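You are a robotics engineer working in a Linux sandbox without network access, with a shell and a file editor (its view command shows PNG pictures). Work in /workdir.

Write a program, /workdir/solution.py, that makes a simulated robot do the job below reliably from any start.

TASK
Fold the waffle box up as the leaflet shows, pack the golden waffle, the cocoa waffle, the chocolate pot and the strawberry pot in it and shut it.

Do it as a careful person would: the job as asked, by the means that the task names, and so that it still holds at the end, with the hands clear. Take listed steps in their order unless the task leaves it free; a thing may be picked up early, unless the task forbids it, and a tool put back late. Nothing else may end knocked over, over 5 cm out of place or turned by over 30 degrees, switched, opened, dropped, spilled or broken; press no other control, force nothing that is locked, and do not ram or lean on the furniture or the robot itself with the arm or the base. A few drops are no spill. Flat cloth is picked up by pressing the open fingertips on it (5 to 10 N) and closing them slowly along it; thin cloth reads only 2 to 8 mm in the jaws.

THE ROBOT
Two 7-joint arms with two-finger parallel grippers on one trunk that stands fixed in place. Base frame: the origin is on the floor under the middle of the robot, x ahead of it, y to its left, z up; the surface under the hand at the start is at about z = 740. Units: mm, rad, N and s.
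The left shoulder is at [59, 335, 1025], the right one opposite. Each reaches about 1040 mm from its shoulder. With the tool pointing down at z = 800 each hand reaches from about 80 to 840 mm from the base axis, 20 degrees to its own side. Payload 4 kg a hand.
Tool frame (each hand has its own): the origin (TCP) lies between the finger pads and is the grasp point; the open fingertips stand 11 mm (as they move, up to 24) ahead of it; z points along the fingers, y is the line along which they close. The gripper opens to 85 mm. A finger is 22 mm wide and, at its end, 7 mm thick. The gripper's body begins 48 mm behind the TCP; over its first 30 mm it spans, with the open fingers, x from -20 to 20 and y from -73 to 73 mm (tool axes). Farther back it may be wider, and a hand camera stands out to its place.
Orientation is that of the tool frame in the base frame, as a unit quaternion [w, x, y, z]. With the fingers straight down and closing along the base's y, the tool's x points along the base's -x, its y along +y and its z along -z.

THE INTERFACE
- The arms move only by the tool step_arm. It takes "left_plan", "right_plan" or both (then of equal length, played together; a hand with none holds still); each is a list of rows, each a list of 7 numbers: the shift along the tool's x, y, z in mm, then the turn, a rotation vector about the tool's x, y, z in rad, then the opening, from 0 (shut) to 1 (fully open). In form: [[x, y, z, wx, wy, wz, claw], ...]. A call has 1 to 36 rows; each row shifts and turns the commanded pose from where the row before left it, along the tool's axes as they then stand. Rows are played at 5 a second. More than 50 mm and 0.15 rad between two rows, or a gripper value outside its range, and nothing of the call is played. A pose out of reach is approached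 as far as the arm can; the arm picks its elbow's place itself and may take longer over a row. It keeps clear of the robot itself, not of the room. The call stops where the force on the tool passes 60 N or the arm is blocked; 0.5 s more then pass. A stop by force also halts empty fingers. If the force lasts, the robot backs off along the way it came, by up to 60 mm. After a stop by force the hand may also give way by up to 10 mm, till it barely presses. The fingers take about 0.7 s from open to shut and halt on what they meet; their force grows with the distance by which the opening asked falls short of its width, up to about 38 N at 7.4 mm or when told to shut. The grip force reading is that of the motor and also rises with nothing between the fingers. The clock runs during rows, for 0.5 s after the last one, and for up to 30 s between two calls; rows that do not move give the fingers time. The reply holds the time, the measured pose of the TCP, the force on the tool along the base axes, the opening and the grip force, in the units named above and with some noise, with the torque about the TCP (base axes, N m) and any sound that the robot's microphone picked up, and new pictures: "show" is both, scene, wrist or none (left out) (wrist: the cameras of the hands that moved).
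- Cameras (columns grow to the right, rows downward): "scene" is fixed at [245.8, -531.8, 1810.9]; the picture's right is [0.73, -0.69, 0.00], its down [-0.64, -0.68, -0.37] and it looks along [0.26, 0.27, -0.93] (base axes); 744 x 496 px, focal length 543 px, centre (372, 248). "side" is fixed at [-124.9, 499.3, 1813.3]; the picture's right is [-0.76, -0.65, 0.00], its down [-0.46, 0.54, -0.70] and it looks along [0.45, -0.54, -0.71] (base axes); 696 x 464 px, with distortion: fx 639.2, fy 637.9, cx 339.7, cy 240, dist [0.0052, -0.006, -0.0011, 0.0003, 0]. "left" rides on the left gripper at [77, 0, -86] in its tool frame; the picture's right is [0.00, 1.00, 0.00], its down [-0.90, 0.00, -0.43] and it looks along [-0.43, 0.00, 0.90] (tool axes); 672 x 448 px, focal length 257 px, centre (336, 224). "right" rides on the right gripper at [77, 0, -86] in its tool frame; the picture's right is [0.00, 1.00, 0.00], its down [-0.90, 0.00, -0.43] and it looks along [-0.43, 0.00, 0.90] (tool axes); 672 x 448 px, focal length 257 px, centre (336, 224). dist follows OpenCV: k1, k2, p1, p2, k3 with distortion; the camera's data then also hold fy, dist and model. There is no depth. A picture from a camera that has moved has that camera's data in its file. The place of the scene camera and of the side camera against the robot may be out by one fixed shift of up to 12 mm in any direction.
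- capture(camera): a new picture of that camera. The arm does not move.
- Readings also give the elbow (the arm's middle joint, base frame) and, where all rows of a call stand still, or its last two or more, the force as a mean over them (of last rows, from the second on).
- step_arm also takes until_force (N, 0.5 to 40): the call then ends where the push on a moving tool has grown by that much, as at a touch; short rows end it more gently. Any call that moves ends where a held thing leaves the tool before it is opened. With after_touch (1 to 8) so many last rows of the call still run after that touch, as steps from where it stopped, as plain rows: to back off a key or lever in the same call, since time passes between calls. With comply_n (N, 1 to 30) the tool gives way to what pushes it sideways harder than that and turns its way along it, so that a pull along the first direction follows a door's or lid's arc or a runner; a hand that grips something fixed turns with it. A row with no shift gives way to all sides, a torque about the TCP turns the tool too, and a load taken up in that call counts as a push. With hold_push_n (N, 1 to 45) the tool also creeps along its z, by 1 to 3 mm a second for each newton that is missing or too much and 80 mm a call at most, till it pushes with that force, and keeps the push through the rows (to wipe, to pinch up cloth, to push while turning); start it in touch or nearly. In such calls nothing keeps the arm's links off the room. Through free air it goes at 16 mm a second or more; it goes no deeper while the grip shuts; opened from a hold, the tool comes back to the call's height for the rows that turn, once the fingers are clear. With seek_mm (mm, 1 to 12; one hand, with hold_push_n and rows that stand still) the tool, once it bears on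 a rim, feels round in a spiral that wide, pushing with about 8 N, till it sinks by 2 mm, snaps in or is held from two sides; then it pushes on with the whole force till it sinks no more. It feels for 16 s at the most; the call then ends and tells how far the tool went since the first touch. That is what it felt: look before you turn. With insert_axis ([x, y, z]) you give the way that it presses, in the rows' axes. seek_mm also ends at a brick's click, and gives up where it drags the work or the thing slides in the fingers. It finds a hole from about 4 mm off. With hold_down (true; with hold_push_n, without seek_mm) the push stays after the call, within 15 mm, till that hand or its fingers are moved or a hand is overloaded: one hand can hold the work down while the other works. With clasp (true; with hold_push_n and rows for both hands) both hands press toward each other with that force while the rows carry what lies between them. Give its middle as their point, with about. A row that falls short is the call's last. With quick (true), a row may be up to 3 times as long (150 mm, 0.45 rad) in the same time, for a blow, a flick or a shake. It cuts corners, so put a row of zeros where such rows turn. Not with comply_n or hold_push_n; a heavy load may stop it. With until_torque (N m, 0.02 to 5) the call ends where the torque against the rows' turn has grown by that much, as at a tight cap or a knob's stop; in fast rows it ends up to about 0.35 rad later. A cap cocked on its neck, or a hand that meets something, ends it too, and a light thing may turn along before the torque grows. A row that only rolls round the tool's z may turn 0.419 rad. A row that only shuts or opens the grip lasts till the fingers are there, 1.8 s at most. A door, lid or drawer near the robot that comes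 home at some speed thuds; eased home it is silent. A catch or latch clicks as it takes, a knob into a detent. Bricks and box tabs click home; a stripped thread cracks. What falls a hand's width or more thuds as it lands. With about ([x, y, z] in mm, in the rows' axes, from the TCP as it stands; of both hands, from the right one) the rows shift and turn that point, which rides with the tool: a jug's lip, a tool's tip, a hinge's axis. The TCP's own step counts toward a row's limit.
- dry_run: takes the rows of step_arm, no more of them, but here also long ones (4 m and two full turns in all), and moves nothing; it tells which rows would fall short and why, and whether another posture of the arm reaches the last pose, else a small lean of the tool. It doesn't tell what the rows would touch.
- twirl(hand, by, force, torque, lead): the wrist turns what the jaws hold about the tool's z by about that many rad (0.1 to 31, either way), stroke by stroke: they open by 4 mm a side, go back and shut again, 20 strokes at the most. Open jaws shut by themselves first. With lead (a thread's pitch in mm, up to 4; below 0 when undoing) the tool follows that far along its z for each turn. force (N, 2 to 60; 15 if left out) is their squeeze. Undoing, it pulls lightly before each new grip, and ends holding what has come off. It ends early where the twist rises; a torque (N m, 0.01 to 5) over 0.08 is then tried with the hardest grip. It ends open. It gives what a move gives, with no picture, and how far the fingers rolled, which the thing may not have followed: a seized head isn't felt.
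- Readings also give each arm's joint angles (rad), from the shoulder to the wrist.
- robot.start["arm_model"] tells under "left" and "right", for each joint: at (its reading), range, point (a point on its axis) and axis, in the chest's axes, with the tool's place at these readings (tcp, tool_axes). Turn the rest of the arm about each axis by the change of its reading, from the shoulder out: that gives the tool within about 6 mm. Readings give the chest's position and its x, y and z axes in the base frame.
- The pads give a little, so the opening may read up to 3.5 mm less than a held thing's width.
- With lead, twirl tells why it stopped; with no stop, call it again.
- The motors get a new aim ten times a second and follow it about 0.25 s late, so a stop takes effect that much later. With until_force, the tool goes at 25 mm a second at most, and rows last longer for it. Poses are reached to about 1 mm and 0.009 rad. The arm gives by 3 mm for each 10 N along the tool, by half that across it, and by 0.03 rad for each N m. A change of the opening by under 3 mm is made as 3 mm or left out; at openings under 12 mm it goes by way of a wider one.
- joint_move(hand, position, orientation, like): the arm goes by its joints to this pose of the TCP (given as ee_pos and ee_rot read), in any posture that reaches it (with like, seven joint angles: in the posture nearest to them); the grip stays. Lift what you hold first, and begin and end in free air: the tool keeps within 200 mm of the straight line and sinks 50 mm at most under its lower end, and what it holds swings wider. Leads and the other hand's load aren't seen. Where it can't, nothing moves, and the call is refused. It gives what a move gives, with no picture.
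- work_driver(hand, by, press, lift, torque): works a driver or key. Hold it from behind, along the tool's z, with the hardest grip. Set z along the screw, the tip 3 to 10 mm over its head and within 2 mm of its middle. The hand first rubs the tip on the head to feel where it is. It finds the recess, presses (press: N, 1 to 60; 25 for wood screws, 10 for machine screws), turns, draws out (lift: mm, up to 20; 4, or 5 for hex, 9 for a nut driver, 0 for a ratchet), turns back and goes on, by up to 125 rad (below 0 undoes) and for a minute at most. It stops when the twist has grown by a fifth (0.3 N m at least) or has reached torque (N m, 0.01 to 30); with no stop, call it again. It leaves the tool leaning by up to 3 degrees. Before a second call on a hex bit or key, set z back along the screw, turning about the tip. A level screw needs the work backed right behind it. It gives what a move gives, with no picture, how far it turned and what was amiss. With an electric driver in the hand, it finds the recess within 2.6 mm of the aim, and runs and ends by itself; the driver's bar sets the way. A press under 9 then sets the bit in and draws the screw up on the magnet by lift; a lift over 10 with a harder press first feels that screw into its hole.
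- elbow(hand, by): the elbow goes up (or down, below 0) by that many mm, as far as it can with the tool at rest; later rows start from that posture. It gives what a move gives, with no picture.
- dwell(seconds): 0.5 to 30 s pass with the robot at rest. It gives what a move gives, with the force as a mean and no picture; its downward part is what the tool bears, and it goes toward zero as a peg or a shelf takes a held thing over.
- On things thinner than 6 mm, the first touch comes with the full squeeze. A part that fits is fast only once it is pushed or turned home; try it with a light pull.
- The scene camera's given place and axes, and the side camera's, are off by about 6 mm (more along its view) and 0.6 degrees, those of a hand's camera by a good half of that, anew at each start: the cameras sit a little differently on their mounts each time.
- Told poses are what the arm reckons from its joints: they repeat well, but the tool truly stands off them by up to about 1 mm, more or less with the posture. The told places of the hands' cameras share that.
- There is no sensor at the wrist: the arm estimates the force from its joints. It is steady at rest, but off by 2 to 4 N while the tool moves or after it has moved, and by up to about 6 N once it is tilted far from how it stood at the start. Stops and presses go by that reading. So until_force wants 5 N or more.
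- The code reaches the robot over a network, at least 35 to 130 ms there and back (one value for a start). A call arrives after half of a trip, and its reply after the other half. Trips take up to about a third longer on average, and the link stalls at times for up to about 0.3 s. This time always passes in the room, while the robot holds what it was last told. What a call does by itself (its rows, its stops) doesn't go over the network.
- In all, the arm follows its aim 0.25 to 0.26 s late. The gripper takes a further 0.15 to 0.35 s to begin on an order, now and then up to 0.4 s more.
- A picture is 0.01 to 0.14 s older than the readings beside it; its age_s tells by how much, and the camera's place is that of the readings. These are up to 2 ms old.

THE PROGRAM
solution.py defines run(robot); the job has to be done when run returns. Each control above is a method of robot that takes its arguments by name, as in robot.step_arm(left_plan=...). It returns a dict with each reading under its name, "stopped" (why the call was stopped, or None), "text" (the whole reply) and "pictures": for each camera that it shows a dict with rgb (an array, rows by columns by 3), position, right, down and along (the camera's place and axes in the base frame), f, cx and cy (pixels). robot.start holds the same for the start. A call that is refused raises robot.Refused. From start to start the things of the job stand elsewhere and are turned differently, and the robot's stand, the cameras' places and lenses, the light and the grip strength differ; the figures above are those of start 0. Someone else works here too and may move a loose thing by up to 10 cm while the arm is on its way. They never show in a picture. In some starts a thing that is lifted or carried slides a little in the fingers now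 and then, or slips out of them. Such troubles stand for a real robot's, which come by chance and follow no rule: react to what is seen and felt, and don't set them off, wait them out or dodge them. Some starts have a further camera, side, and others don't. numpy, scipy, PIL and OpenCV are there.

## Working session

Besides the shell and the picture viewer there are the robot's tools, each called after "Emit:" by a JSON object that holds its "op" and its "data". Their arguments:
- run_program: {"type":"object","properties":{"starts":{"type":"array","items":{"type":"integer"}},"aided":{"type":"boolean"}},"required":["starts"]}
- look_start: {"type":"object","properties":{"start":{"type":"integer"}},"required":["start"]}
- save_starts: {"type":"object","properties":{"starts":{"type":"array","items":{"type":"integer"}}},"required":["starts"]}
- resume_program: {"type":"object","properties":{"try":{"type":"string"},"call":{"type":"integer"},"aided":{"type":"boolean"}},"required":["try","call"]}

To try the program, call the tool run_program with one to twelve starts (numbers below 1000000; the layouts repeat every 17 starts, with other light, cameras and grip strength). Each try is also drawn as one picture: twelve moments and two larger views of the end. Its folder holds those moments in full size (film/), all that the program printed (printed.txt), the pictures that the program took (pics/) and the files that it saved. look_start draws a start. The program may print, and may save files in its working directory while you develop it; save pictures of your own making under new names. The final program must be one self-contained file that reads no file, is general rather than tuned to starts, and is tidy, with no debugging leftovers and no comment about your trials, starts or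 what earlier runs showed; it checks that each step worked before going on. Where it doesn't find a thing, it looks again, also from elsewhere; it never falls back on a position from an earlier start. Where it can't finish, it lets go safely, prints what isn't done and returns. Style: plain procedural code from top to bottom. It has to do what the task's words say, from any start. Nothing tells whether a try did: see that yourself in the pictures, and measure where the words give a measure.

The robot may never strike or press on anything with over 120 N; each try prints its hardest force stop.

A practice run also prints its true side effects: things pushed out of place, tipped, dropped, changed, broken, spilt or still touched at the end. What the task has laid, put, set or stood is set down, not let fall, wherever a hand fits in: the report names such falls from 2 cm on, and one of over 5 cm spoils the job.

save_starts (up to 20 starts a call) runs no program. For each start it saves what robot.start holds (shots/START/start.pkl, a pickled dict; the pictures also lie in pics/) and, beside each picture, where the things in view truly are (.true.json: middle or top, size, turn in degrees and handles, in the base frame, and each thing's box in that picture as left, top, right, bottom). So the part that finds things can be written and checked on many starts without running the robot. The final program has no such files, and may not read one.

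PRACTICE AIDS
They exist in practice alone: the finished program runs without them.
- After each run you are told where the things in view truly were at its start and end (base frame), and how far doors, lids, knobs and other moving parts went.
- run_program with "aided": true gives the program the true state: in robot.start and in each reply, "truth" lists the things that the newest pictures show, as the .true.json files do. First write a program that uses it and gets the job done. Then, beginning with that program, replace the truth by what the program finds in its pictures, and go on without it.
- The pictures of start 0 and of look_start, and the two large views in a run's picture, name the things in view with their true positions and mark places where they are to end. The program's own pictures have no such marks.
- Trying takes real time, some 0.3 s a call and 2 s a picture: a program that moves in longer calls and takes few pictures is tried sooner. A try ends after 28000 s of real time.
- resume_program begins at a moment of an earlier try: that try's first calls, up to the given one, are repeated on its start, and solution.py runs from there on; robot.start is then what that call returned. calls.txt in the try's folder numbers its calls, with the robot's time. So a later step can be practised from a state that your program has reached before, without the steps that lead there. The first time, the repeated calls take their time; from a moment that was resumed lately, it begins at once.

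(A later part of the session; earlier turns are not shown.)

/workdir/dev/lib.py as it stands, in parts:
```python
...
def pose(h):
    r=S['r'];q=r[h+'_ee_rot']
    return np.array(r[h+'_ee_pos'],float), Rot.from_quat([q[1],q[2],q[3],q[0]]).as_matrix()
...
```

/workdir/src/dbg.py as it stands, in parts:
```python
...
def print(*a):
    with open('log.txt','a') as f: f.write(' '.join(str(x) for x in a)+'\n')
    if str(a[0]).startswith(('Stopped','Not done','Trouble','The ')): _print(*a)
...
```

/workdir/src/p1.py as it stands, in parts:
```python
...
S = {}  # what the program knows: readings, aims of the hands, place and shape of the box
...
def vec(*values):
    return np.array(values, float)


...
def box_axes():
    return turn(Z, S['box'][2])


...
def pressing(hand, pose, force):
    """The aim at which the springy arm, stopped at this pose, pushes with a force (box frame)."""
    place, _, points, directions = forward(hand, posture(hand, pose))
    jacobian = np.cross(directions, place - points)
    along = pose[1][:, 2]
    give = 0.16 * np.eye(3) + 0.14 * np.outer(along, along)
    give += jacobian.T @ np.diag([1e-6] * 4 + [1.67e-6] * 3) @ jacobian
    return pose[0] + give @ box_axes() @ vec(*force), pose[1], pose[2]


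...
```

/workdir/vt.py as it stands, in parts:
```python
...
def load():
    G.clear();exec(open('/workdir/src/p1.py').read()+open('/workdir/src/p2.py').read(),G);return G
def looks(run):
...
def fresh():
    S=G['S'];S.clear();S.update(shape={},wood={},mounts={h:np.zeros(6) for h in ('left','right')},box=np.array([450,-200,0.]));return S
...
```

Emit:
{"op": "run_program", "data": {"starts": [102,107,108,112,117,118], "aided": true}}

```text
start 102: the program ran to its end; ended at 373 s after 162 calls; force stops 0; side effects: none; picture: runs/060_start102/film.png
truly, at the start (base frame, mm): waffle box middle [505.0, -321.0, 741.0], turned -176.0 degrees; golden waffle middle [567.0, 50.0, 754.0], turned -96.0 degrees; waffle box inside top [505.0, -322.0, 742.0], turned -176.0 degrees; cocoa waffle middle [481.0, 67.0, 754.0], turned -105.0 degrees; chocolate pot middle [405.0, 125.0, 755.0], turned -101.0 degrees; strawberry pot middle [389.0, 42.0, 755.0], turned -101.0 degrees; order tray middle [483.0, 66.0, 746.0], turned -101.0 degrees; waffle box right side middle [390.0, -330.0, 741.0], turned to -0.0 degrees (shut 90.0, open 0.0); waffle box front wall middle [496.0, -202.0, 741.0], turned to -0.0 degrees (shut 90.0, open 0.0); waffle box right front ear middle [381.0, -211.0, 741.0], turned to -0.0 degrees (shut 90.0, open 0.0); waffle box wall top middle [493.0, -173.0, 741.0], turned to -0.0 degrees (shut 90.0, open 0.0); waffle box inner wall middle [491.0, -144.0, 741.0], turned to -0.0 degrees (shut 90.0, open 0.0); waffle box back wall middle [514.0, -440.0, 741.0], turned to -0.0 degrees (shut 90.0, open 0.0); waffle box left side middle [620.0, -312.0, 741.0], turned to -0.0 degrees (shut 90.0, open 0.0); waffle box right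 back ear middle [399.0, -448.0, 741.0], turned to 0.0 degrees (shut 90.0, open 0.0); waffle box left front ear middle [610.0, -193.0, 741.0], turned to -0.0 degrees (shut 90.0, open 0.0)
truly, at the end (base frame, mm): waffle box middle [415.0, -189.0, 741.0], turned -177.0 degrees; golden waffle middle [567.0, 50.0, 754.0], turned -96.0 degrees; waffle box inside top [415.0, -190.0, 742.0], turned -177.0 degrees; cocoa waffle middle [481.0, 67.0, 754.0], turned -105.0 degrees; chocolate pot middle [405.0, 125.0, 755.0], turned -101.0 degrees; strawberry pot middle [389.0, 42.0, 755.0], turned -101.0 degrees; waffle box lid middle [426.0, -424.0, 741.0], turned to 0.0 degrees (shut 90.0, open 0.0); waffle box left lid wing middle [510.0, -424.0, 763.0], turned to 93.3 degrees (shut 90.0, open 0.0); waffle box back wall middle [421.0, -308.0, 741.0], turned to -0.0 degrees (shut 90.0, open 0.0); waffle box right back ear middle [359.0, -285.0, 768.0], turned to 83.7 degrees (shut 90.0, open 0.0); waffle box left back ear middle [479.0, -279.0, 768.0], turned to 83.7 degrees (shut 90.0, open 0.0); waffle box right lid wing middle [319.0, -432.0, 741.0], turned to 0.4 degrees (shut 90.0, open 0.0); waffle box lid flap middle [430.0, -519.0, 763.0], turned to 72.5 degrees (shut 90.0, open 0.0); waffle box right side middle [327.0, -193.0, 768.0], turned to 89.1 degrees (shut 90.0, open 0.0); waffle box left side middle [504.0, -185.0, 768.0], turned to 89.8 degrees (shut 90.0, open 0.0); waffle box wall top middle [411.0, -99.0, 795.0], turned to 86.3 degrees (shut 90.0, open 0.0)
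truly, parts that move: waffle box right side turns from 90 (shut) to 0 (open) degrees: -0 at the start, -0 to 142.4 on the way, 89.1 at the end; waffle box front wall turns from 90 (shut) to 0 (open) degrees: -0 at the start, -0.1 to 90.5 on the way, 89.5 at the end; waffle box right front ear turns from 90 (shut) to 0 (open) degrees: -0 at the start, -9.5 to 147.1 on the way, 89.6 at the end; waffle box wall top turns from 90 (shut) to 0 (open) degrees: -0 at the start, -0.3 to 87.1 on the way, 86.3 at the end; waffle box inner wall turns from 90 (shut) to 0 (open) degrees: -0 at the start, -0 to 156.4 on the way, 92.9 at the end; waffle box back wall turns from 90 (shut) to 0 (open) degrees: -0 at the start, -0.2 to 0.4 on the way, -0 at the end; waffle box left side turns from 90 (shut) to 0 (open) degrees: -0 at the start, -0 to 142.7 on the way, 89.8 at the end; waffle box right back ear turns from 90 (shut) to 0 (open) degrees: 0 at the start, -9.5 to 148.4 on the way, 83.7 at the end
Trouble: stopped in row 3 (left hand): the arm was blocked (hand on something outside); the commanded pose is now the measured one.
Trouble: stopped in row 9 (left hand): the arm was blocked (hand on something outside); the commanded pose is now the measured one.
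Not done: creasing the flap and the wings, raising the back wall and the lid, packing the waffles and pots, shutting the lid.

start 107: the program ran to its end; ended at 304 s after 133 calls; force stops 0; side effects: none; picture: runs/060_start107/film.png
truly, at the start (base frame, mm): waffle box middle [410.0, -227.0, 741.0], turned 172.0 degrees; golden waffle middle [526.0, 143.0, 754.0], turned -91.0 degrees; waffle box inside top [410.0, -228.0, 742.0], turned 172.0 degrees; cocoa waffle middle [438.0, 152.0, 754.0], turned -100.0 degrees; chocolate pot middle [358.0, 202.0, 755.0], turned -96.0 degrees; strawberry pot middle [349.0, 119.0, 755.0], turned -96.0 degrees; waffle box left front ear middle [541.0, -125.0, 741.0], turned to -0.0 degrees (shut 90.0, open 0.0); waffle box left side middle [525.0, -243.0, 741.0], turned to -0.0 degrees (shut 90.0, open 0.0); waffle box front wall middle [427.0, -109.0, 741.0], turned to -0.0 degrees (shut 90.0, open 0.0); waffle box wall top middle [431.0, -80.0, 741.0], turned to -0.0 degrees (shut 90.0, open 0.0); waffle box inner wall middle [435.0, -51.0, 741.0], turned to -0.0 degrees (shut 90.0, open 0.0); order tray middle [441.0, 152.0, 746.0], turned -96.0 degrees; waffle box left back ear middle [508.0, -361.0, 741.0], turned to 0.0 degrees (shut 90.0, open 0.0); waffle box right front ear middle [313.0, -93.0, 741.0], turned to -0.0 degrees (shut 90.0, open 0.0); waffle box back wall middle [394.0, -345.0, 741.0], turned to -0.0 degrees (shut 90.0, open 0.0); waffle box right side middle [296.0, -211.0, 741.0], turned to -0.0 degrees (shut 90.0, open 0.0)
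truly, at the end (base frame, mm): waffle box middle [375.0, -215.0, 741.0], turned -180.0 degrees; golden waffle middle [526.0, 143.0, 754.0], turned -91.0 degrees; waffle box inside top [375.0, -216.0, 742.0], turned -180.0 degrees; cocoa waffle middle [438.0, 152.0, 754.0], turned -100.0 degrees; chocolate pot middle [358.0, 202.0, 755.0], turned -96.0 degrees; strawberry pot middle [349.0, 119.0, 755.0], turned -96.0 degrees; waffle box lid middle [377.0, -449.0, 741.0], turned to 0.0 degrees (shut 90.0, open 0.0); waffle box right back ear middle [316.0, -308.0, 768.0], turned to 83.1 degrees (shut 90.0, open 0.0); waffle box back wall middle [376.0, -334.0, 741.0], turned to -0.0 degrees (shut 90.0, open 0.0); waffle box left back ear middle [436.0, -307.0, 768.0], turned to 83.3 degrees (shut 90.0, open 0.0); waffle box right lid wing middle [270.0, -454.0, 741.0], turned to 0.3 degrees (shut 90.0, open 0.0); waffle box left lid wing middle [483.0, -453.0, 741.0], turned to 0.2 degrees (shut 90.0, open 0.0); waffle box lid flap middle [377.0, -561.0, 741.0], turned to 0.0 degrees (shut 90.0, open 0.0); waffle box right side middle [286.0, -215.0, 768.0], turned to 89.1 degrees (shut 90.0, open 0.0); waffle box left side middle [464.0, -214.0, 768.0], turned to 89.7 degrees (shut 90.0, open 0.0); waffle box wall top middle [375.0, -125.0, 795.0], turned to 86.1 degrees (shut 90.0, open 0.0)
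truly, parts that move: waffle box left front ear turns from 90 (shut) to 0 (open) degrees: -0 at the start, -9.7 to 146.2 on the way, 89.6 at the end; waffle box left side turns from 90 (shut) to 0 (open) degrees: -0 at the start, -0 to 142.5 on the way, 89.7 at the end; waffle box front wall turns from 90 (shut) to 0 (open) degrees: -0 at the start, -0.1 to 90.5 on the way, 89.5 at the end; waffle box wall top turns from 90 (shut) to 0 (open) degrees: -0 at the start, -0.6 to 87.1 on the way, 86.1 at the end; waffle box inner wall turns from 90 (shut) to 0 (open) degrees: -0 at the start, -0 to 156.4 on the way, 93.1 at the end; waffle box left back ear turns from 90 (shut) to 0 (open) degrees: 0 at the start, -9.7 to 148.8 on the way, 83.3 at the end; waffle box right front ear turns from 90 (shut) to 0 (open) degrees: -0 at the start, -10.8 to 149.2 on the way, 89.6 at the end; waffle box back wall turns from 90 (shut) to 0 (open) degrees: -0 at the start, -0 to 0.3 on the way, -0 at the end
Trouble: stopped in row 9 (left hand): the arm was blocked (hand on something outside); the commanded pose is now the measured one.
Trouble: stopped in row 9 (left hand): the arm was blocked (hand on something outside); the commanded pose is now the measured one.
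Not done: creasing the flap and the wings, raising the back wall and the lid, packing the waffles and pots, shutting the lid.

start 108: the program ran to its end; ended at 311 s after 133 calls; force stops 0; side effects: none; picture: runs/060_start108/film.png
truly, at the start (base frame, mm): waffle box middle [413.0, -226.0, 741.0], turned 160.0 degrees; golden waffle middle [513.0, 168.0, 754.0], turned -77.0 degrees; waffle box inside top [412.0, -227.0, 742.0], turned 160.0 degrees; cocoa waffle middle [426.0, 156.0, 754.0], turned -86.0 degrees; chocolate pot middle [336.0, 186.0, 755.0], turned -82.0 degrees; strawberry pot middle [348.0, 102.0, 755.0], turned -82.0 degrees; waffle box left side middle [522.0, -265.0, 741.0], turned to -0.0 degrees (shut 90.0, open 0.0); waffle box left front ear middle [561.0, -153.0, 741.0], turned to -0.0 degrees (shut 90.0, open 0.0); waffle box front wall middle [453.0, -114.0, 741.0], turned to -0.0 degrees (shut 90.0, open 0.0); waffle box wall top middle [463.0, -86.0, 741.0], turned to -0.0 degrees (shut 90.0, open 0.0); waffle box inner wall middle [473.0, -59.0, 741.0], turned to 0.0 degrees (shut 90.0, open 0.0); order tray middle [429.0, 156.0, 746.0], turned -82.0 degrees; waffle box left back ear middle [481.0, -376.0, 741.0], turned to 0.0 degrees (shut 90.0, open 0.0); waffle box back wall middle [372.0, -338.0, 741.0], turned to -0.0 degrees (shut 90.0, open 0.0); waffle box right side middle [304.0, -187.0, 741.0], turned to -0.0 degrees (shut 90.0, open 0.0); waffle box right front ear middle [345.0, -75.0, 741.0], turned to -0.0 degrees (shut 90.0, open 0.0)
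truly, at the end (base frame, mm): waffle box middle [402.0, -196.0, 741.0], turned -180.0 degrees; golden waffle middle [513.0, 168.0, 754.0], turned -77.0 degrees; waffle box inside top [402.0, -197.0, 742.0], turned -180.0 degrees; cocoa waffle middle [426.0, 156.0, 754.0], turned -86.0 degrees; chocolate pot middle [336.0, 186.0, 755.0], turned -82.0 degrees; strawberry pot middle [348.0, 102.0, 755.0], turned -82.0 degrees; waffle box lid middle [402.0, -431.0, 741.0], turned to 0.0 degrees (shut 90.0, open 0.0); waffle box back wall middle [402.0, -315.0, 741.0], turned to -0.0 degrees (shut 90.0, open 0.0); waffle box right back ear middle [342.0, -289.0, 768.0], turned to 83.1 degrees (shut 90.0, open 0.0); waffle box left back ear middle [462.0, -289.0, 768.0], turned to 83.5 degrees (shut 90.0, open 0.0); waffle box right lid wing middle [295.0, -435.0, 741.0], turned to 0.3 degrees (shut 90.0, open 0.0); waffle box left lid wing middle [509.0, -435.0, 741.0], turned to 0.3 degrees (shut 90.0, open 0.0); waffle box lid flap middle [402.0, -542.0, 741.0], turned to 0.0 degrees (shut 90.0, open 0.0); waffle box right side middle [313.0, -196.0, 768.0], turned to 89.1 degrees (shut 90.0, open 0.0); waffle box left side middle [491.0, -196.0, 768.0], turned to 89.5 degrees (shut 90.0, open 0.0); waffle box wall top middle [402.0, -106.0, 795.0], turned to 86.1 degrees (shut 90.0, open 0.0)
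truly, parts that move: waffle box left side turns from 90 (shut) to 0 (open) degrees: -0 at the start, -0 to 142.6 on the way, 89.5 at the end; waffle box left front ear turns from 90 (shut) to 0 (open) degrees: -0 at the start, -9.9 to 146.5 on the way, 89.6 at the end; waffle box front wall turns from 90 (shut) to 0 (open) degrees: -0 at the start, -0.1 to 90.5 on the way, 89.5 at the end; waffle box wall top turns from 90 (shut) to 0 (open) degrees: -0 at the start, -0.9 to 87.9 on the way, 86.1 at the end; waffle box inner wall turns from 90 (shut) to 0 (open) degrees: 0 at the start, 0 to 156.3 on the way, 93.1 at the end; waffle box left back ear turns from 90 (shut) to 0 (open) degrees: 0 at the start, -9.8 to 147.8 on the way, 83.5 at the end; waffle box back wall turns from 90 (shut) to 0 (open) degrees: -0 at the start, -0.1 to 0.4 on the way, -0 at the end; waffle box right side turns from 90 (shut) to 0 (open) degrees: -0 at the start, -0 to 143.5 on the way, 89.1 at the end
Trouble: stopped in row 9 (left hand): the arm was blocked (hand on something outside); the commanded pose is now the measured one.
Trouble: stopped in row 9 (left hand): the arm was blocked (hand on something outside); the commanded pose is now the measured one.
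Not done: creasing the flap and the wings, raising the back wall and the lid, packing the waffles and pots, shutting the lid.

start 112: the program ran to its end; ended at 350 s after 150 calls; force stops 0; side effects: none; picture: runs/060_start112/film.png
truly, at the start (base frame, mm): waffle box middle [480.0, -144.0, 741.0], turned 156.0 degrees; golden waffle middle [580.0, 197.0, 754.0], turned -96.0 degrees; waffle box inside top [480.0, -145.0, 742.0], turned 156.0 degrees; cocoa waffle middle [493.0, 213.0, 754.0], turned -105.0 degrees; chocolate pot middle [418.0, 270.0, 755.0], turned -101.0 degrees; strawberry pot middle [402.0, 188.0, 755.0], turned -101.0 degrees; waffle box front wall middle [529.0, -35.0, 741.0], turned to -0.0 degrees (shut 90.0, open 0.0); waffle box left side middle [586.0, -191.0, 741.0], turned to -0.0 degrees (shut 90.0, open 0.0); waffle box wall top middle [541.0, -8.0, 741.0], turned to -0.0 degrees (shut 90.0, open 0.0); waffle box left front ear middle [634.0, -82.0, 741.0], turned to -0.0 degrees (shut 90.0, open 0.0); waffle box inner wall middle [552.0, 19.0, 741.0], turned to -0.0 degrees (shut 90.0, open 0.0); waffle box right side middle [375.0, -97.0, 741.0], turned to -0.0 degrees (shut 90.0, open 0.0); waffle box right front ear middle [423.0, 12.0, 741.0], turned to -0.0 degrees (shut 90.0, open 0.0); waffle box back wall middle [432.0, -253.0, 741.0], turned to -0.0 degrees (shut 90.0, open 0.0); waffle box left back ear middle [538.0, -299.0, 741.0], turned to 0.0 degrees (shut 90.0, open 0.0); waffle box right back ear middle [327.0, -205.0, 741.0], turned to 0.0 degrees (shut 90.0, open 0.0)
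truly, at the end (base frame, mm): waffle box middle [455.0, -138.0, 741.0], turned 179.0 degrees; golden waffle middle [580.0, 197.0, 754.0], turned -96.0 degrees; waffle box inside top [455.0, -139.0, 742.0], turned 179.0 degrees; cocoa waffle middle [493.0, 213.0, 754.0], turned -105.0 degrees; chocolate pot middle [418.0, 270.0, 755.0], turned -101.0 degrees; strawberry pot middle [402.0, 188.0, 755.0], turned -101.0 degrees; waffle box lid middle [451.0, -373.0, 741.0], turned to 0.0 degrees (shut 90.0, open 0.0); waffle box left lid wing middle [535.0, -378.0, 763.0], turned to 93.1 degrees (shut 90.0, open 0.0); waffle box back wall middle [453.0, -257.0, 741.0], turned to -0.0 degrees (shut 90.0, open 0.0); waffle box right back ear middle [393.0, -230.0, 768.0], turned to 83.3 degrees (shut 90.0, open 0.0); waffle box left back ear middle [514.0, -232.0, 768.0], turned to 83.0 degrees (shut 90.0, open 0.0); waffle box right lid wing middle [344.0, -375.0, 741.0], turned to 0.5 degrees (shut 90.0, open 0.0); waffle box lid flap middle [449.0, -468.0, 763.0], turned to 71.6 degrees (shut 90.0, open 0.0); waffle box right side middle [366.0, -136.0, 768.0], turned to 89.1 degrees (shut 90.0, open 0.0); waffle box left side middle [544.0, -139.0, 768.0], turned to 89.1 degrees (shut 90.0, open 0.0); waffle box wall top middle [457.0, -48.0, 795.0], turned to 86.1 degrees (shut 90.0, open 0.0)
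truly, parts that move: waffle box front wall turns from 90 (shut) to 0 (open) degrees: -0 at the start, -0.1 to 90.6 on the way, 89.5 at the end; waffle box left side turns from 90 (shut) to 0 (open) degrees: -0 at the start, -0 to 142.1 on the way, 89.1 at the end; waffle box wall top turns from 90 (shut) to 0 (open) degrees: -0 at the start, -0 to 88.5 on the way, 86.1 at the end; waffle box left front ear turns from 90 (shut) to 0 (open) degrees: -0 at the start, -8.8 to 147.7 on the way, 89.6 at the end; waffle box inner wall turns from 90 (shut) to 0 (open) degrees: -0 at the start, -0 to 156.2 on the way, 93.1 at the end; waffle box right side turns from 90 (shut) to 0 (open) degrees: -0 at the start, -0 to 143.9 on the way, 89.1 at the end; waffle box right front ear turns from 90 (shut) to 0 (open) degrees: -0 at the start, -12.5 to 149.5 on the way, 89.6 at the end; waffle box back wall turns from 90 (shut) to 0 (open) degrees: -0 at the start, -0.2 to 0.4 on the way, -0 at the end
Trouble: stopped in row 3 (left hand): the arm was blocked (hand on something outside); the commanded pose is now the measured one.
Trouble: stopped in row 3 (left hand): the arm was blocked (hand on something outside); the commanded pose is now the measured one.
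Not done: creasing the flap and the wings, raising the back wall and the lid, packing the waffles and pots, shutting the lid.

start 117: the program ran to its end; ended at 370 s after 154 calls; force stops 0; side effects: none; picture: runs/060_start117/film.png
truly, at the start (base frame, mm): waffle box middle [480.0, -211.0, 741.0], turned 171.0 degrees; golden waffle middle [567.0, 90.0, 754.0], turned -97.0 degrees; waffle box inside top [480.0, -212.0, 742.0], turned 171.0 degrees; cocoa waffle middle [481.0, 107.0, 754.0], turned -106.0 degrees; chocolate pot middle [406.0, 166.0, 755.0], turned -102.0 degrees; strawberry pot middle [389.0, 83.0, 755.0], turned -102.0 degrees; waffle box back wall middle [461.0, -329.0, 741.0], turned to -0.0 degrees (shut 90.0, open 0.0); waffle box left side middle [594.0, -229.0, 741.0], turned to -0.0 degrees (shut 90.0, open 0.0); order tray middle [484.0, 107.0, 746.0], turned -102.0 degrees; waffle box right side middle [366.0, -193.0, 741.0], turned to -0.0 degrees (shut 90.0, open 0.0); waffle box left back ear middle [575.0, -346.0, 741.0], turned to 0.0 degrees (shut 90.0, open 0.0); waffle box right back ear middle [348.0, -310.0, 741.0], turned to 0.0 degrees (shut 90.0, open 0.0); waffle box front wall middle [499.0, -93.0, 741.0], turned to -0.0 degrees (shut 90.0, open 0.0); waffle box wall top middle [504.0, -64.0, 741.0], turned to -0.0 degrees (shut 90.0, open 0.0); waffle box left front ear middle [613.0, -112.0, 741.0], turned to -0.0 degrees (shut 90.0, open 0.0); waffle box lid middle [443.0, -443.0, 741.0], turned to 0.0 degrees (shut 90.0, open 0.0)
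truly, at the end (base frame, mm): waffle box middle [433.0, -177.0, 741.0], turned 180.0 degrees; golden waffle middle [567.0, 90.0, 754.0], turned -97.0 degrees; waffle box inside top [433.0, -178.0, 742.0], turned 180.0 degrees; cocoa waffle middle [481.0, 107.0, 754.0], turned -106.0 degrees; chocolate pot middle [406.0, 166.0, 755.0], turned -102.0 degrees; strawberry pot middle [389.0, 83.0, 755.0], turned -102.0 degrees; waffle box lid middle [432.0, -412.0, 741.0], turned to 0.0 degrees (shut 90.0, open 0.0); waffle box left lid wing middle [516.0, -416.0, 763.0], turned to 92.9 degrees (shut 90.0, open 0.0); waffle box back wall middle [433.0, -296.0, 741.0], turned to -0.0 degrees (shut 90.0, open 0.0); waffle box right back ear middle [372.0, -270.0, 768.0], turned to 82.9 degrees (shut 90.0, open 0.0); waffle box left back ear middle [493.0, -270.0, 768.0], turned to 84.7 degrees (shut 90.0, open 0.0); waffle box right lid wing middle [326.0, -415.0, 741.0], turned to 0.4 degrees (shut 90.0, open 0.0); waffle box lid flap middle [432.0, -507.0, 763.0], turned to 73.4 degrees (shut 90.0, open 0.0); waffle box right side middle [344.0, -177.0, 768.0], turned to 89.1 degrees (shut 90.0, open 0.0); waffle box left side middle [522.0, -177.0, 768.0], turned to 89.4 degrees (shut 90.0, open 0.0); waffle box wall top middle [433.0, -87.0, 795.0], turned to 83.5 degrees (shut 90.0, open 0.0)
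truly, parts that move: waffle box back wall turns from 90 (shut) to 0 (open) degrees: -0 at the start, -0.2 to 0.3 on the way, -0 at the end; waffle box left side turns from 90 (shut) to 0 (open) degrees: -0 at the start, -0 to 142.6 on the way, 89.4 at the end; waffle box right side turns from 90 (shut) to 0 (open) degrees: -0 at the start, -0 to 144.2 on the way, 89.1 at the end; waffle box left back ear turns from 90 (shut) to 0 (open) degrees: 0 at the start, -9.9 to 150.1 on the way, 84.7 at the end; waffle box right back ear turns from 90 (shut) to 0 (open) degrees: 0 at the start, -13 to 146.4 on the way, 82.9 at the end; waffle box front wall turns from 90 (shut) to 0 (open) degrees: -0 at the start, -0.1 to 90.5 on the way, 89.5 at the end; waffle box wall top turns from 90 (shut) to 0 (open) degrees: -0 at the start, -0.8 to 87.4 on the way, 83.5 at the end; waffle box left front ear turns from 90 (shut) to 0 (open) degrees: -0 at the start, -9.9 to 146 on the way, 89.6 at the end
Trouble: stopped in row 3 (left hand): the arm was blocked (hand on something outside); the commanded pose is now the measured one.
Trouble: stopped in row 9 (left hand): the arm was blocked (hand on something outside); the commanded pose is now the measured one.
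Not done: creasing the flap and the wings, raising the back wall and the lid, packing the waffles and pots, shutting the lid.

start 118: the program ran to its end; ended at 362 s after 159 calls; force stops 0; side effects: none; picture: runs/060_start118/film.png
truly, at the start (base frame, mm): waffle box middle [499.0, -205.0, 741.0], turned -163.0 degrees; golden waffle middle [574.0, 170.0, 754.0], turned -85.0 degrees; waffle box inside top [500.0, -206.0, 742.0], turned -163.0 degrees; cocoa waffle middle [486.0, 170.0, 754.0], turned -94.0 degrees; chocolate pot middle [401.0, 213.0, 755.0], turned -90.0 degrees; strawberry pot middle [400.0, 129.0, 755.0], turned -90.0 degrees; waffle box front wall middle [464.0, -91.0, 741.0], turned to -0.0 degrees (shut 90.0, open 0.0); waffle box wall top middle [455.0, -63.0, 741.0], turned to -0.0 degrees (shut 90.0, open 0.0); order tray middle [489.0, 170.0, 746.0], turned -90.0 degrees; waffle box inner wall middle [446.0, -36.0, 741.0], turned to -0.0 degrees (shut 90.0, open 0.0); waffle box right front ear middle [354.0, -126.0, 741.0], turned to -0.0 degrees (shut 90.0, open 0.0); waffle box left front ear middle [574.0, -57.0, 741.0], turned to -0.0 degrees (shut 90.0, open 0.0); waffle box right side middle [389.0, -240.0, 741.0], turned to -0.0 degrees (shut 90.0, open 0.0); waffle box left side middle [610.0, -170.0, 741.0], turned to -0.0 degrees (shut 90.0, open 0.0); waffle box back wall middle [535.0, -319.0, 741.0], turned to -0.0 degrees (shut 90.0, open 0.0); waffle box right back ear middle [425.0, -353.0, 741.0], turned to 0.0 degrees (shut 90.0, open 0.0)
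truly, at the end (base frame, mm): waffle box middle [453.0, -159.0, 741.0], turned 180.0 degrees; golden waffle middle [574.0, 170.0, 754.0], turned -85.0 degrees; waffle box inside top [453.0, -160.0, 742.0], turned 180.0 degrees; cocoa waffle middle [486.0, 170.0, 754.0], turned -94.0 degrees; chocolate pot middle [401.0, 213.0, 755.0], turned -90.0 degrees; strawberry pot middle [400.0, 129.0, 755.0], turned -90.0 degrees; waffle box lid middle [453.0, -393.0, 741.0], turned to 0.0 degrees (shut 90.0, open 0.0); waffle box left lid wing middle [537.0, -397.0, 763.0], turned to 93.0 degrees (shut 90.0, open 0.0); waffle box back wall middle [453.0, -278.0, 741.0], turned to -0.0 degrees (shut 90.0, open 0.0); waffle box right back ear middle [393.0, -252.0, 768.0], turned to 82.7 degrees (shut 90.0, open 0.0); waffle box left back ear middle [513.0, -251.0, 768.0], turned to 83.7 degrees (shut 90.0, open 0.0); waffle box right lid wing middle [346.0, -397.0, 741.0], turned to 0.4 degrees (shut 90.0, open 0.0); waffle box lid flap middle [453.0, -488.0, 763.0], turned to 72.8 degrees (shut 90.0, open 0.0); waffle box right side middle [364.0, -158.0, 768.0], turned to 89.1 degrees (shut 90.0, open 0.0); waffle box left side middle [542.0, -159.0, 768.0], turned to 89.5 degrees (shut 90.0, open 0.0); waffle box wall top middle [453.0, -68.0, 795.0], turned to 84.4 degrees (shut 90.0, open 0.0)
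truly, parts that move: waffle box front wall turns from 90 (shut) to 0 (open) degrees: -0 at the start, -0.1 to 90.6 on the way, 89.5 at the end; waffle box wall top turns from 90 (shut) to 0 (open) degrees: -0 at the start, -0.6 to 87.7 on the way, 84.4 at the end; waffle box inner wall turns from 90 (shut) to 0 (open) degrees: -0 at the start, -0 to 156.3 on the way, 94.8 at the end; waffle box right front ear turns from 90 (shut) to 0 (open) degrees: -0 at the start, -9.6 to 147.1 on the way, 89.6 at the end; waffle box left front ear turns from 90 (shut) to 0 (open) degrees: -0 at the start, -10.1 to 146.4 on the way, 89.6 at the end; waffle box right side turns from 90 (shut) to 0 (open) degrees: -0 at the start, -0 to 142.5 on the way, 89.1 at the end; waffle box left side turns from 90 (shut) to 0 (open) degrees: -0 at the start, -0 to 142.7 on the way, 89.5 at the end; waffle box back wall turns from 90 (shut) to 0 (open) degrees: -0 at the start, -0.2 to 0.5 on the way, -0 at the end
Trouble: stopped in row 3 (left hand): the arm was blocked (hand on something outside); the commanded pose is now the measured one.
Trouble: stopped in row 3 (left hand): the arm was blocked (hand on something outside); the commanded pose is now the measured one.
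Not done: creasing the flap and the wings, raising the back wall and the lid, packing the waffles and pots, shutting the lid.
```

```bash
cd /workdir
for s in 102 107 112 118; do echo == $s; grep -B3 STOP runs/060_start$s/log.txt | grep -E 'step L' | cut -c1-150; done; echo; for r in 060_start102 060_start118 059_start104; do grep -E 'step [LR].*w=0.0' runs/$r/log.txt | awk '{split($5,a,","); if (a[3]>15) print}' | cut -c1-100; echo; done
python3 - <<'E'
from vt import *
G=load();S=fresh();st=pickle.load(open('shots/0/start.pkl','rb'));S['model']=st['arm_model'];S['reply']=st
for box in ((415,-189,3),(375,-215,0),(455,-138,0),(474,-134,0)):
  S['box']=np.array(box,float)
  for (h,u,v,lean,tw) in (('left',0,-200,38,100),('left',0,50,30,90),('right',0,-65,28,-90)):
    ax=G['attitude'](180,lean,tw);sp=G['tips_at']((u,v,5),ax)
    print(box,h,v,[ (G['pressing'](h,sp,(*f,-34))[0]-sp[0]).round(1) for f in ((0,0),(-4,0))],[round(np.linalg.norm(G['pressing'](h,sp,(*f,-34))[0]-sp[0]),1) for f in ((0,0),(4,0),(-4,0),(0,-4))])
E
```

```text
== 102
#152 step L 0,-182,23 F=3,-1,4 w=0.0/32.3 q=50,64,-17,73,-1,6,-55 ey=45 STOP stopped in row 3 (left hand): the arm was blocked (hand on something outs
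#157 step L -3,-185,44 F=2,-2,2 w=0.0/34.1 q=52,62,-14,69,-3,14,-56 ey=41
#158 step L -3,-185,24 F=3,-2,2 w=0.0/33.7 q=52,64,-14,69,-3,12,-55 ey=36
#159 step L -4,-184,23 F=1,-0,3 w=0.0/33.6 q=51,64,-16,72,-3,7,-53 ey=42 STOP stopped in row 9 (left hand): the arm was blocked (hand on something out
== 107
#121 step L -2,-186,46 F=-1,0,-1 w=0.0/26.9 q=57,62,-13,69,-5,14,-55 ey=23
#122 step L -2,-186,26 F=0,0,0 w=0.0/26.8 q=57,64,-13,68,-5,12,-55 ey=18
#123 step L -3,-184,23 F=1,0,2 w=0.0/27.1 q=55,64,-15,72,-5,6,-53 ey=23 STOP stopped in row 9 (left hand): the arm was blocked (hand on something outs
#128 step L -2,-186,45 F=-1,-0,-1 w=0.0/29.4 q=58,62,-11,69,-7,14,-54 ey=21
#129 step L -2,-186,26 F=-0,-0,0 w=0.0/29.9 q=57,63,-12,69,-7,12,-53 ey=16
#130 step L -3,-185,24 F=-1,1,3 w=0.0/29.6 q=56,64,-14,72,-7,6,-52 ey=21 STOP stopped in row 9 (left hand): the arm was blocked (hand on something out
== 112
#135 step L -6,-183,25 F=-1,1,3 w=0.0/20.1 q=38,64,-27,78,11,6,-53 ey=102 STOP stopped in row 3 (left hand): the arm was blocked (hand on something ou
#145 step L -1,-182,24 F=-1,4,34 w=0.0/23.7 q=39,64,-27,76,9,8,-51 ey=99
#146 step L -1,-182,24 F=-4,0,33 w=0.0/23.4 q=38,64,-27,76,9,8,-50 ey=100
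#147 step L -2,-182,25 F=-1,-0,1 w=0.0/22.7 q=39,64,-27,77,8,7,-50 ey=100 STOP stopped in row 3 (left hand): the arm was blocked (hand on something ou
== 118
#144 step L -4,-182,24 F=-2,2,5 w=0.0/30.4 q=43,64,-20,74,-14,8,-34 ey=76 STOP stopped in row 3 (left hand): the arm was blocked (hand on something ou
#154 step L -1,-183,23 F=-2,5,34 w=0.0/31.5 q=45,64,-18,72,-15,10,-34 ey=69
#155 step L -1,-183,23 F=-5,0,34 w=0.0/31.6 q=44,64,-19,72,-15,10,-34 ey=71
#156 step L -2,-183,24 F=-3,1,6 w=0.0/31.4 q=44,64,-19,74,-15,8,-34 ey=71 STOP stopped in row 3 (left hand): the arm was blocked (hand on something ou

#22 step R 40,-66,23 F=2,-1,26 w=0.0/34.3 q=-34,55,-20,87,-12,51,33 ey=-525
#25 step R 41,-67,23 F=6,-1,25 w=0.0/33.4 q=-34,55,-21,88,-12,51,33 ey=-526
#47 step L -0,65,22 F=3,-1,30 w=0.0/29.1 q=29,61,-30,79,8,21,-46 ey=159
#50 step L 0,66,22 F=-1,-2,29 w=0.0/29.4 q=28,62,-30,79,8,21,-46 ey=160
#73 step R 0,-77,23 F=0,0,24 w=0.0/33.6 q=-31,47,-8,106,-29,43,49 ey=-492
#86 step R 1,-78,23 F=-2,-3,25 w=0.0/33.9 q=-30,47,-8,106,-29,43,49 ey=-490
#131 step L -0,-183,22 F=2,-1,32 w=0.0/32.7 q=50,64,-17,72,-0,6,-56 ey=45
#134 step L 0,-181,22 F=2,3,32 w=0.0/32.4 q=50,64,-16,72,-1,7,-56 ey=44
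#143 step L 0,-182,22 F=-2,-0,33 w=0.0/32.5 q=50,64,-17,72,-0,7,-55 ey=45

#22 step R 40,-66,23 F=2,-2,29 w=0.0/31.0 q=-20,56,-23,85,-10,51,30 ey=-455
#25 step R 40,-67,23 F=5,-2,30 w=0.0/31.6 q=-20,56,-23,86,-10,51,30 ey=-456
#47 step L -0,63,23 F=-1,4,29 w=0.0/31.7 q=18,59,-31,87,0,20,-31 ey=224
#50 step L -0,64,23 F=-5,3,30 w=0.0/31.3 q=18,59,-31,87,0,20,-31 ey=225
#73 step R -1,-77,23 F=-1,-1,30 w=0.0/31.3 q=-22,47,-13,106,-31,37,39 ey=-450
#86 step R 0,-79,23 F=0,-5,31 w=0.0/31.1 q=-22,47,-13,107,-31,37,39 ey=-449
#123 step L -3,-183,23 F=-2,1,33 w=0.0/31.1 q=43,64,-20,74,-13,8,-34 ey=75
#126 step L -3,-181,23 F=-2,5,33 w=0.0/31.4 q=44,64,-20,74,-13,9,-35 ey=74
#135 step L -3,-182,23 F=-6,1,32 w=0.0/31.6 q=43,64,-20,73,-13,9,-34 ey=75
#151 step L -2,-185,23 F=-2,2,34 w=0.0/31.3 q=44,64,-19,73,-15,9,-34 ey=70
#154 step L -1,-183,23 F=-2,5,34 w=0.0/31.5 q=45,64,-18,72,-15,10,-34 ey=69
#155 step L -1,-183,23 F=-5,0,34 w=0.0/31.6 q=44,64,-19,72,-15,10,-34 ey=71

#22 step R 40,-67,24 F=-0,2,28 w=0.0/24.7 q=-31,47,-31,121,-37,8,19 ey=-494
#25 step R 39,-67,24 F=3,4,28 w=0.0/25.1 q=-31,47,-31,122,-37,7,20 ey=-495
#47 step L -1,63,23 F=0,-2,31 w=0.0/24.3 q=21,60,-32,86,7,19,-39 ey=206
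#50 step L -1,65,23 F=-4,-2,31 w=0.0/24.6 q=21,60,-32,85,6,20,-39 ey=206
#73 step R -0,-77,23 F=-1,-1,23 w=0.0/21.7 q=-18,46,-1,108,-41,43,52 ey=-429
#86 step R 0,-78,24 F=-1,-4,24 w=0.0/22.2 q=-18,46,-1,108,-41,42,52 ey=-428
#123 step L -4,-184,23 F=1,-5,29 w=0.0/23.0 q=39,64,-24,75,-9,8,-35 ey=99
#126 step L -3,-181,23 F=1,-1,29 w=0.0/23.1 q=39,64,-23,75,-9,9,-35 ey=98
#135 step L -3,-181,23 F=-3,-4,30 w=0.0/23.0 q=39,64,-24,75,-9,9,-35 ey=99
#144 step L -4,-181,22 F=4,-4,30 w=0.0/22.9 q=39,64,-23,76,-9,8,-35 ey=99
#157 step L 0,26,25 F=2,-5,20 w=0.0/23.6 q=32,52,-14,87,-5,30,-36 ey=158

(415, -189, 3) left -200 [array([ -7. ,  11.4, -36.8]), array([-11.3,  10.4, -37.6])] [np.float64(39.1), np.float64(38.2), np.float64(40.6), np.float64(37.3)]
(415, -189, 3) left 50 [array([ -5.4,   5.5, -21.8]), array([ -9.3,   4.8, -22.4])] [np.float64(23.1), np.float64(22.1), np.float64(24.7), np.float64(22.1)]
(415, -189, 3) right -65 [array([ -2.6,  -0.1, -13.7]), array([ -5.2,   0.4, -14. ])] [np.float64(13.9), np.float64(13.4), np.float64(14.9), np.float64(14.0)]
(375, -215, 0) left -200 [array([ -6. ,  12. , -37.1]), array([-10.4,  11.3, -37.8])] [np.float64(39.4), np.float64(38.6), np.float64(40.8), np.float64(37.5)]
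(375, -215, 0) left 50 [array([ -5. ,   5.9, -21.8]), array([ -8.9,   5.4, -22.4])] [np.float64(23.1), np.float64(22.2), np.float64(24.7), np.float64(22.1)]
(375, -215, 0) right -65 [array([ -1.3,  -0.1, -12.7]), array([ -3.8,   0.6, -12.8])] [np.float64(12.7), np.float64(12.6), np.float64(13.4), np.float64(12.9)]
(455, -138, 0) left -200 [array([ -7.9,   9.5, -33.7]), array([-12.3,   8.7, -34.6])] [np.float64(35.9), np.float64(34.5), np.float64(37.8), np.float64(34.4)]
(455, -138, 0) left 50 [array([ -5.7,   4.6, -21.1]), array([ -9.4,   4. , -21.7])] [np.float64(22.3), np.float64(21.2), np.float64(24.0), np.float64(21.6)]
(455, -138, 0) right -65 [array([ -3.6,  -0.6, -14.9]), array([ -6.4,   0.1, -15.4])] [np.float64(15.4), np.float64(14.6), np.float64(16.7), np.float64(15.6)]
(474, -134, 0) left -200 [array([ -8.2,   9.2, -34. ]), array([-12.6,   8.4, -35. ])] [np.float64(36.2), np.float64(34.8), np.float64(38.1), np.float64(34.8)]
(474, -134, 0) left 50 [array([ -6.1,   4.6, -21.6]), array([ -9.8,   3.9, -22.3])] [np.float64(22.9), np.float64(21.7), np.float64(24.7), np.float64(22.2)]
(474, -134, 0) right -65 [array([ -4.2,  -0.7, -15.6]), array([ -7. ,   0. , -16.1])] [np.float64(16.1), np.float64(15.2), np.float64(17.5), np.float64(16.3)]
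```

```bash
cd /workdir && python3 - <<'E'
p=open('src/p1.py').read()
p=p.replace('''    return pose[0] + give @ box_axes() @ vec(*force), pose[1], pose[2]
''','''    beyond = give @ box_axes() @ vec(*force)
    return pose[0] + beyond * min(1, 31 / np.linalg.norm(beyond)), pose[1], pose[2]
''').replace('''    """The aim at which the springy arm, stopped at this pose, pushes with a force (box frame)."""''','''    """The aim at which the springy arm, stopped at this pose, pushes with up to a force (box frame)."""''')
open('src/p1.py','w').write(p)
E
for s in 102 107 108 112 117 118; do echo $s $(grep -E '> (panel|track)' runs/060_start$s/log.txt | sed 's/.*MISS//; s/  > panel_angle//; s/ true /:/' | tr '\n' '|' | sed 's/[a-z]* [a-z]* ear 84:8...|//g'); done; ./b v -r 060_start107 5
```

```text
102 2.8,1.0,-0.3| -2.4,2.6,0.1| near side 87:83.3| -2.1,2.3,0.1| -1.7,2.2,0.2| -2.1,0.7,0.2| far side 87:83.4| -1.9,1.9,0.2| inner wall 87:91.6| -2.8,0.8,0.2| -3.8,0.4,0.5| -4.3,-1.6,0.5| flap 75:72.6| far wing 96:93.3|
107 -1.1,3.9,0.2| -0.9,1.4,-0.1| near side 87:83.6| -1.7,1.1,-0.2| -1.8,1.5,-0.0| -1.6,0.4,-0.1| far side 87:83.3| -1.4,1.0,-0.0| inner wall 90:91.6| -2.1,0.4,0.0| -3.2,0.4,0.1|
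108 -3.3,-5.1,-0.0| 0.5,0.5,0.1| near side 87:83.9| 0.7,0.8,0.1| 0.2,0.4,-0.1| 0.0,-0.9,-0.1| far side 87:83.4| 0.2,0.0,0.1| inner wall 87:91.6| -1.1,0.3,0.4| -1.4,-0.2,0.4|
112 -2.9,1.3,0.3| 0.0,0.8,-0.5| near side 87:84.2| -0.9,0.7,-0.6| -0.9,1.3,-0.5| 0.2,-0.3,-0.5| far side 87:83.1| -0.5,-0.5,-0.6| inner wall 87:91.7| 0.7,-2.2,-0.4| flap 75:71.7| far wing 99:93.1| 1.0,-4.3,-0.6|
117 3.6,2.7,-0.2| 0.3,2.3,0.4| near side 87:84.4| 1.1,2.2,0.3| 0.5,1.9,0.3| -0.2,0.3,0.3| far side 87:83.5| 0.5,2.1,0.3| inner wall 87:91.7| -0.8,1.3,0.7| -0.9,1.6,0.7| -3.5,-1.3,0.6| flap 75:73.5| far wing 96:93.0|
118 -1.5,1.4,0.3| -0.4,0.6,0.1| near side 87:83.3| -0.4,0.8,-0.0| 0.2,1.1,0.1| 0.1,-0.5,0.1| far side 87:83.4| 0.0,0.8,0.2| inner wall 90:91.5| -0.9,0.2,0.1| -1.3,0.7,0.2| -1.2,-1.4,0.3| flap 75:72.9| far wing 96:93.1| -0.9,-3.0,-0.2|
runs/060_start107 resume at call 109
```

```bash
cd /workdir && ./b v
```

```text
(no output)
```

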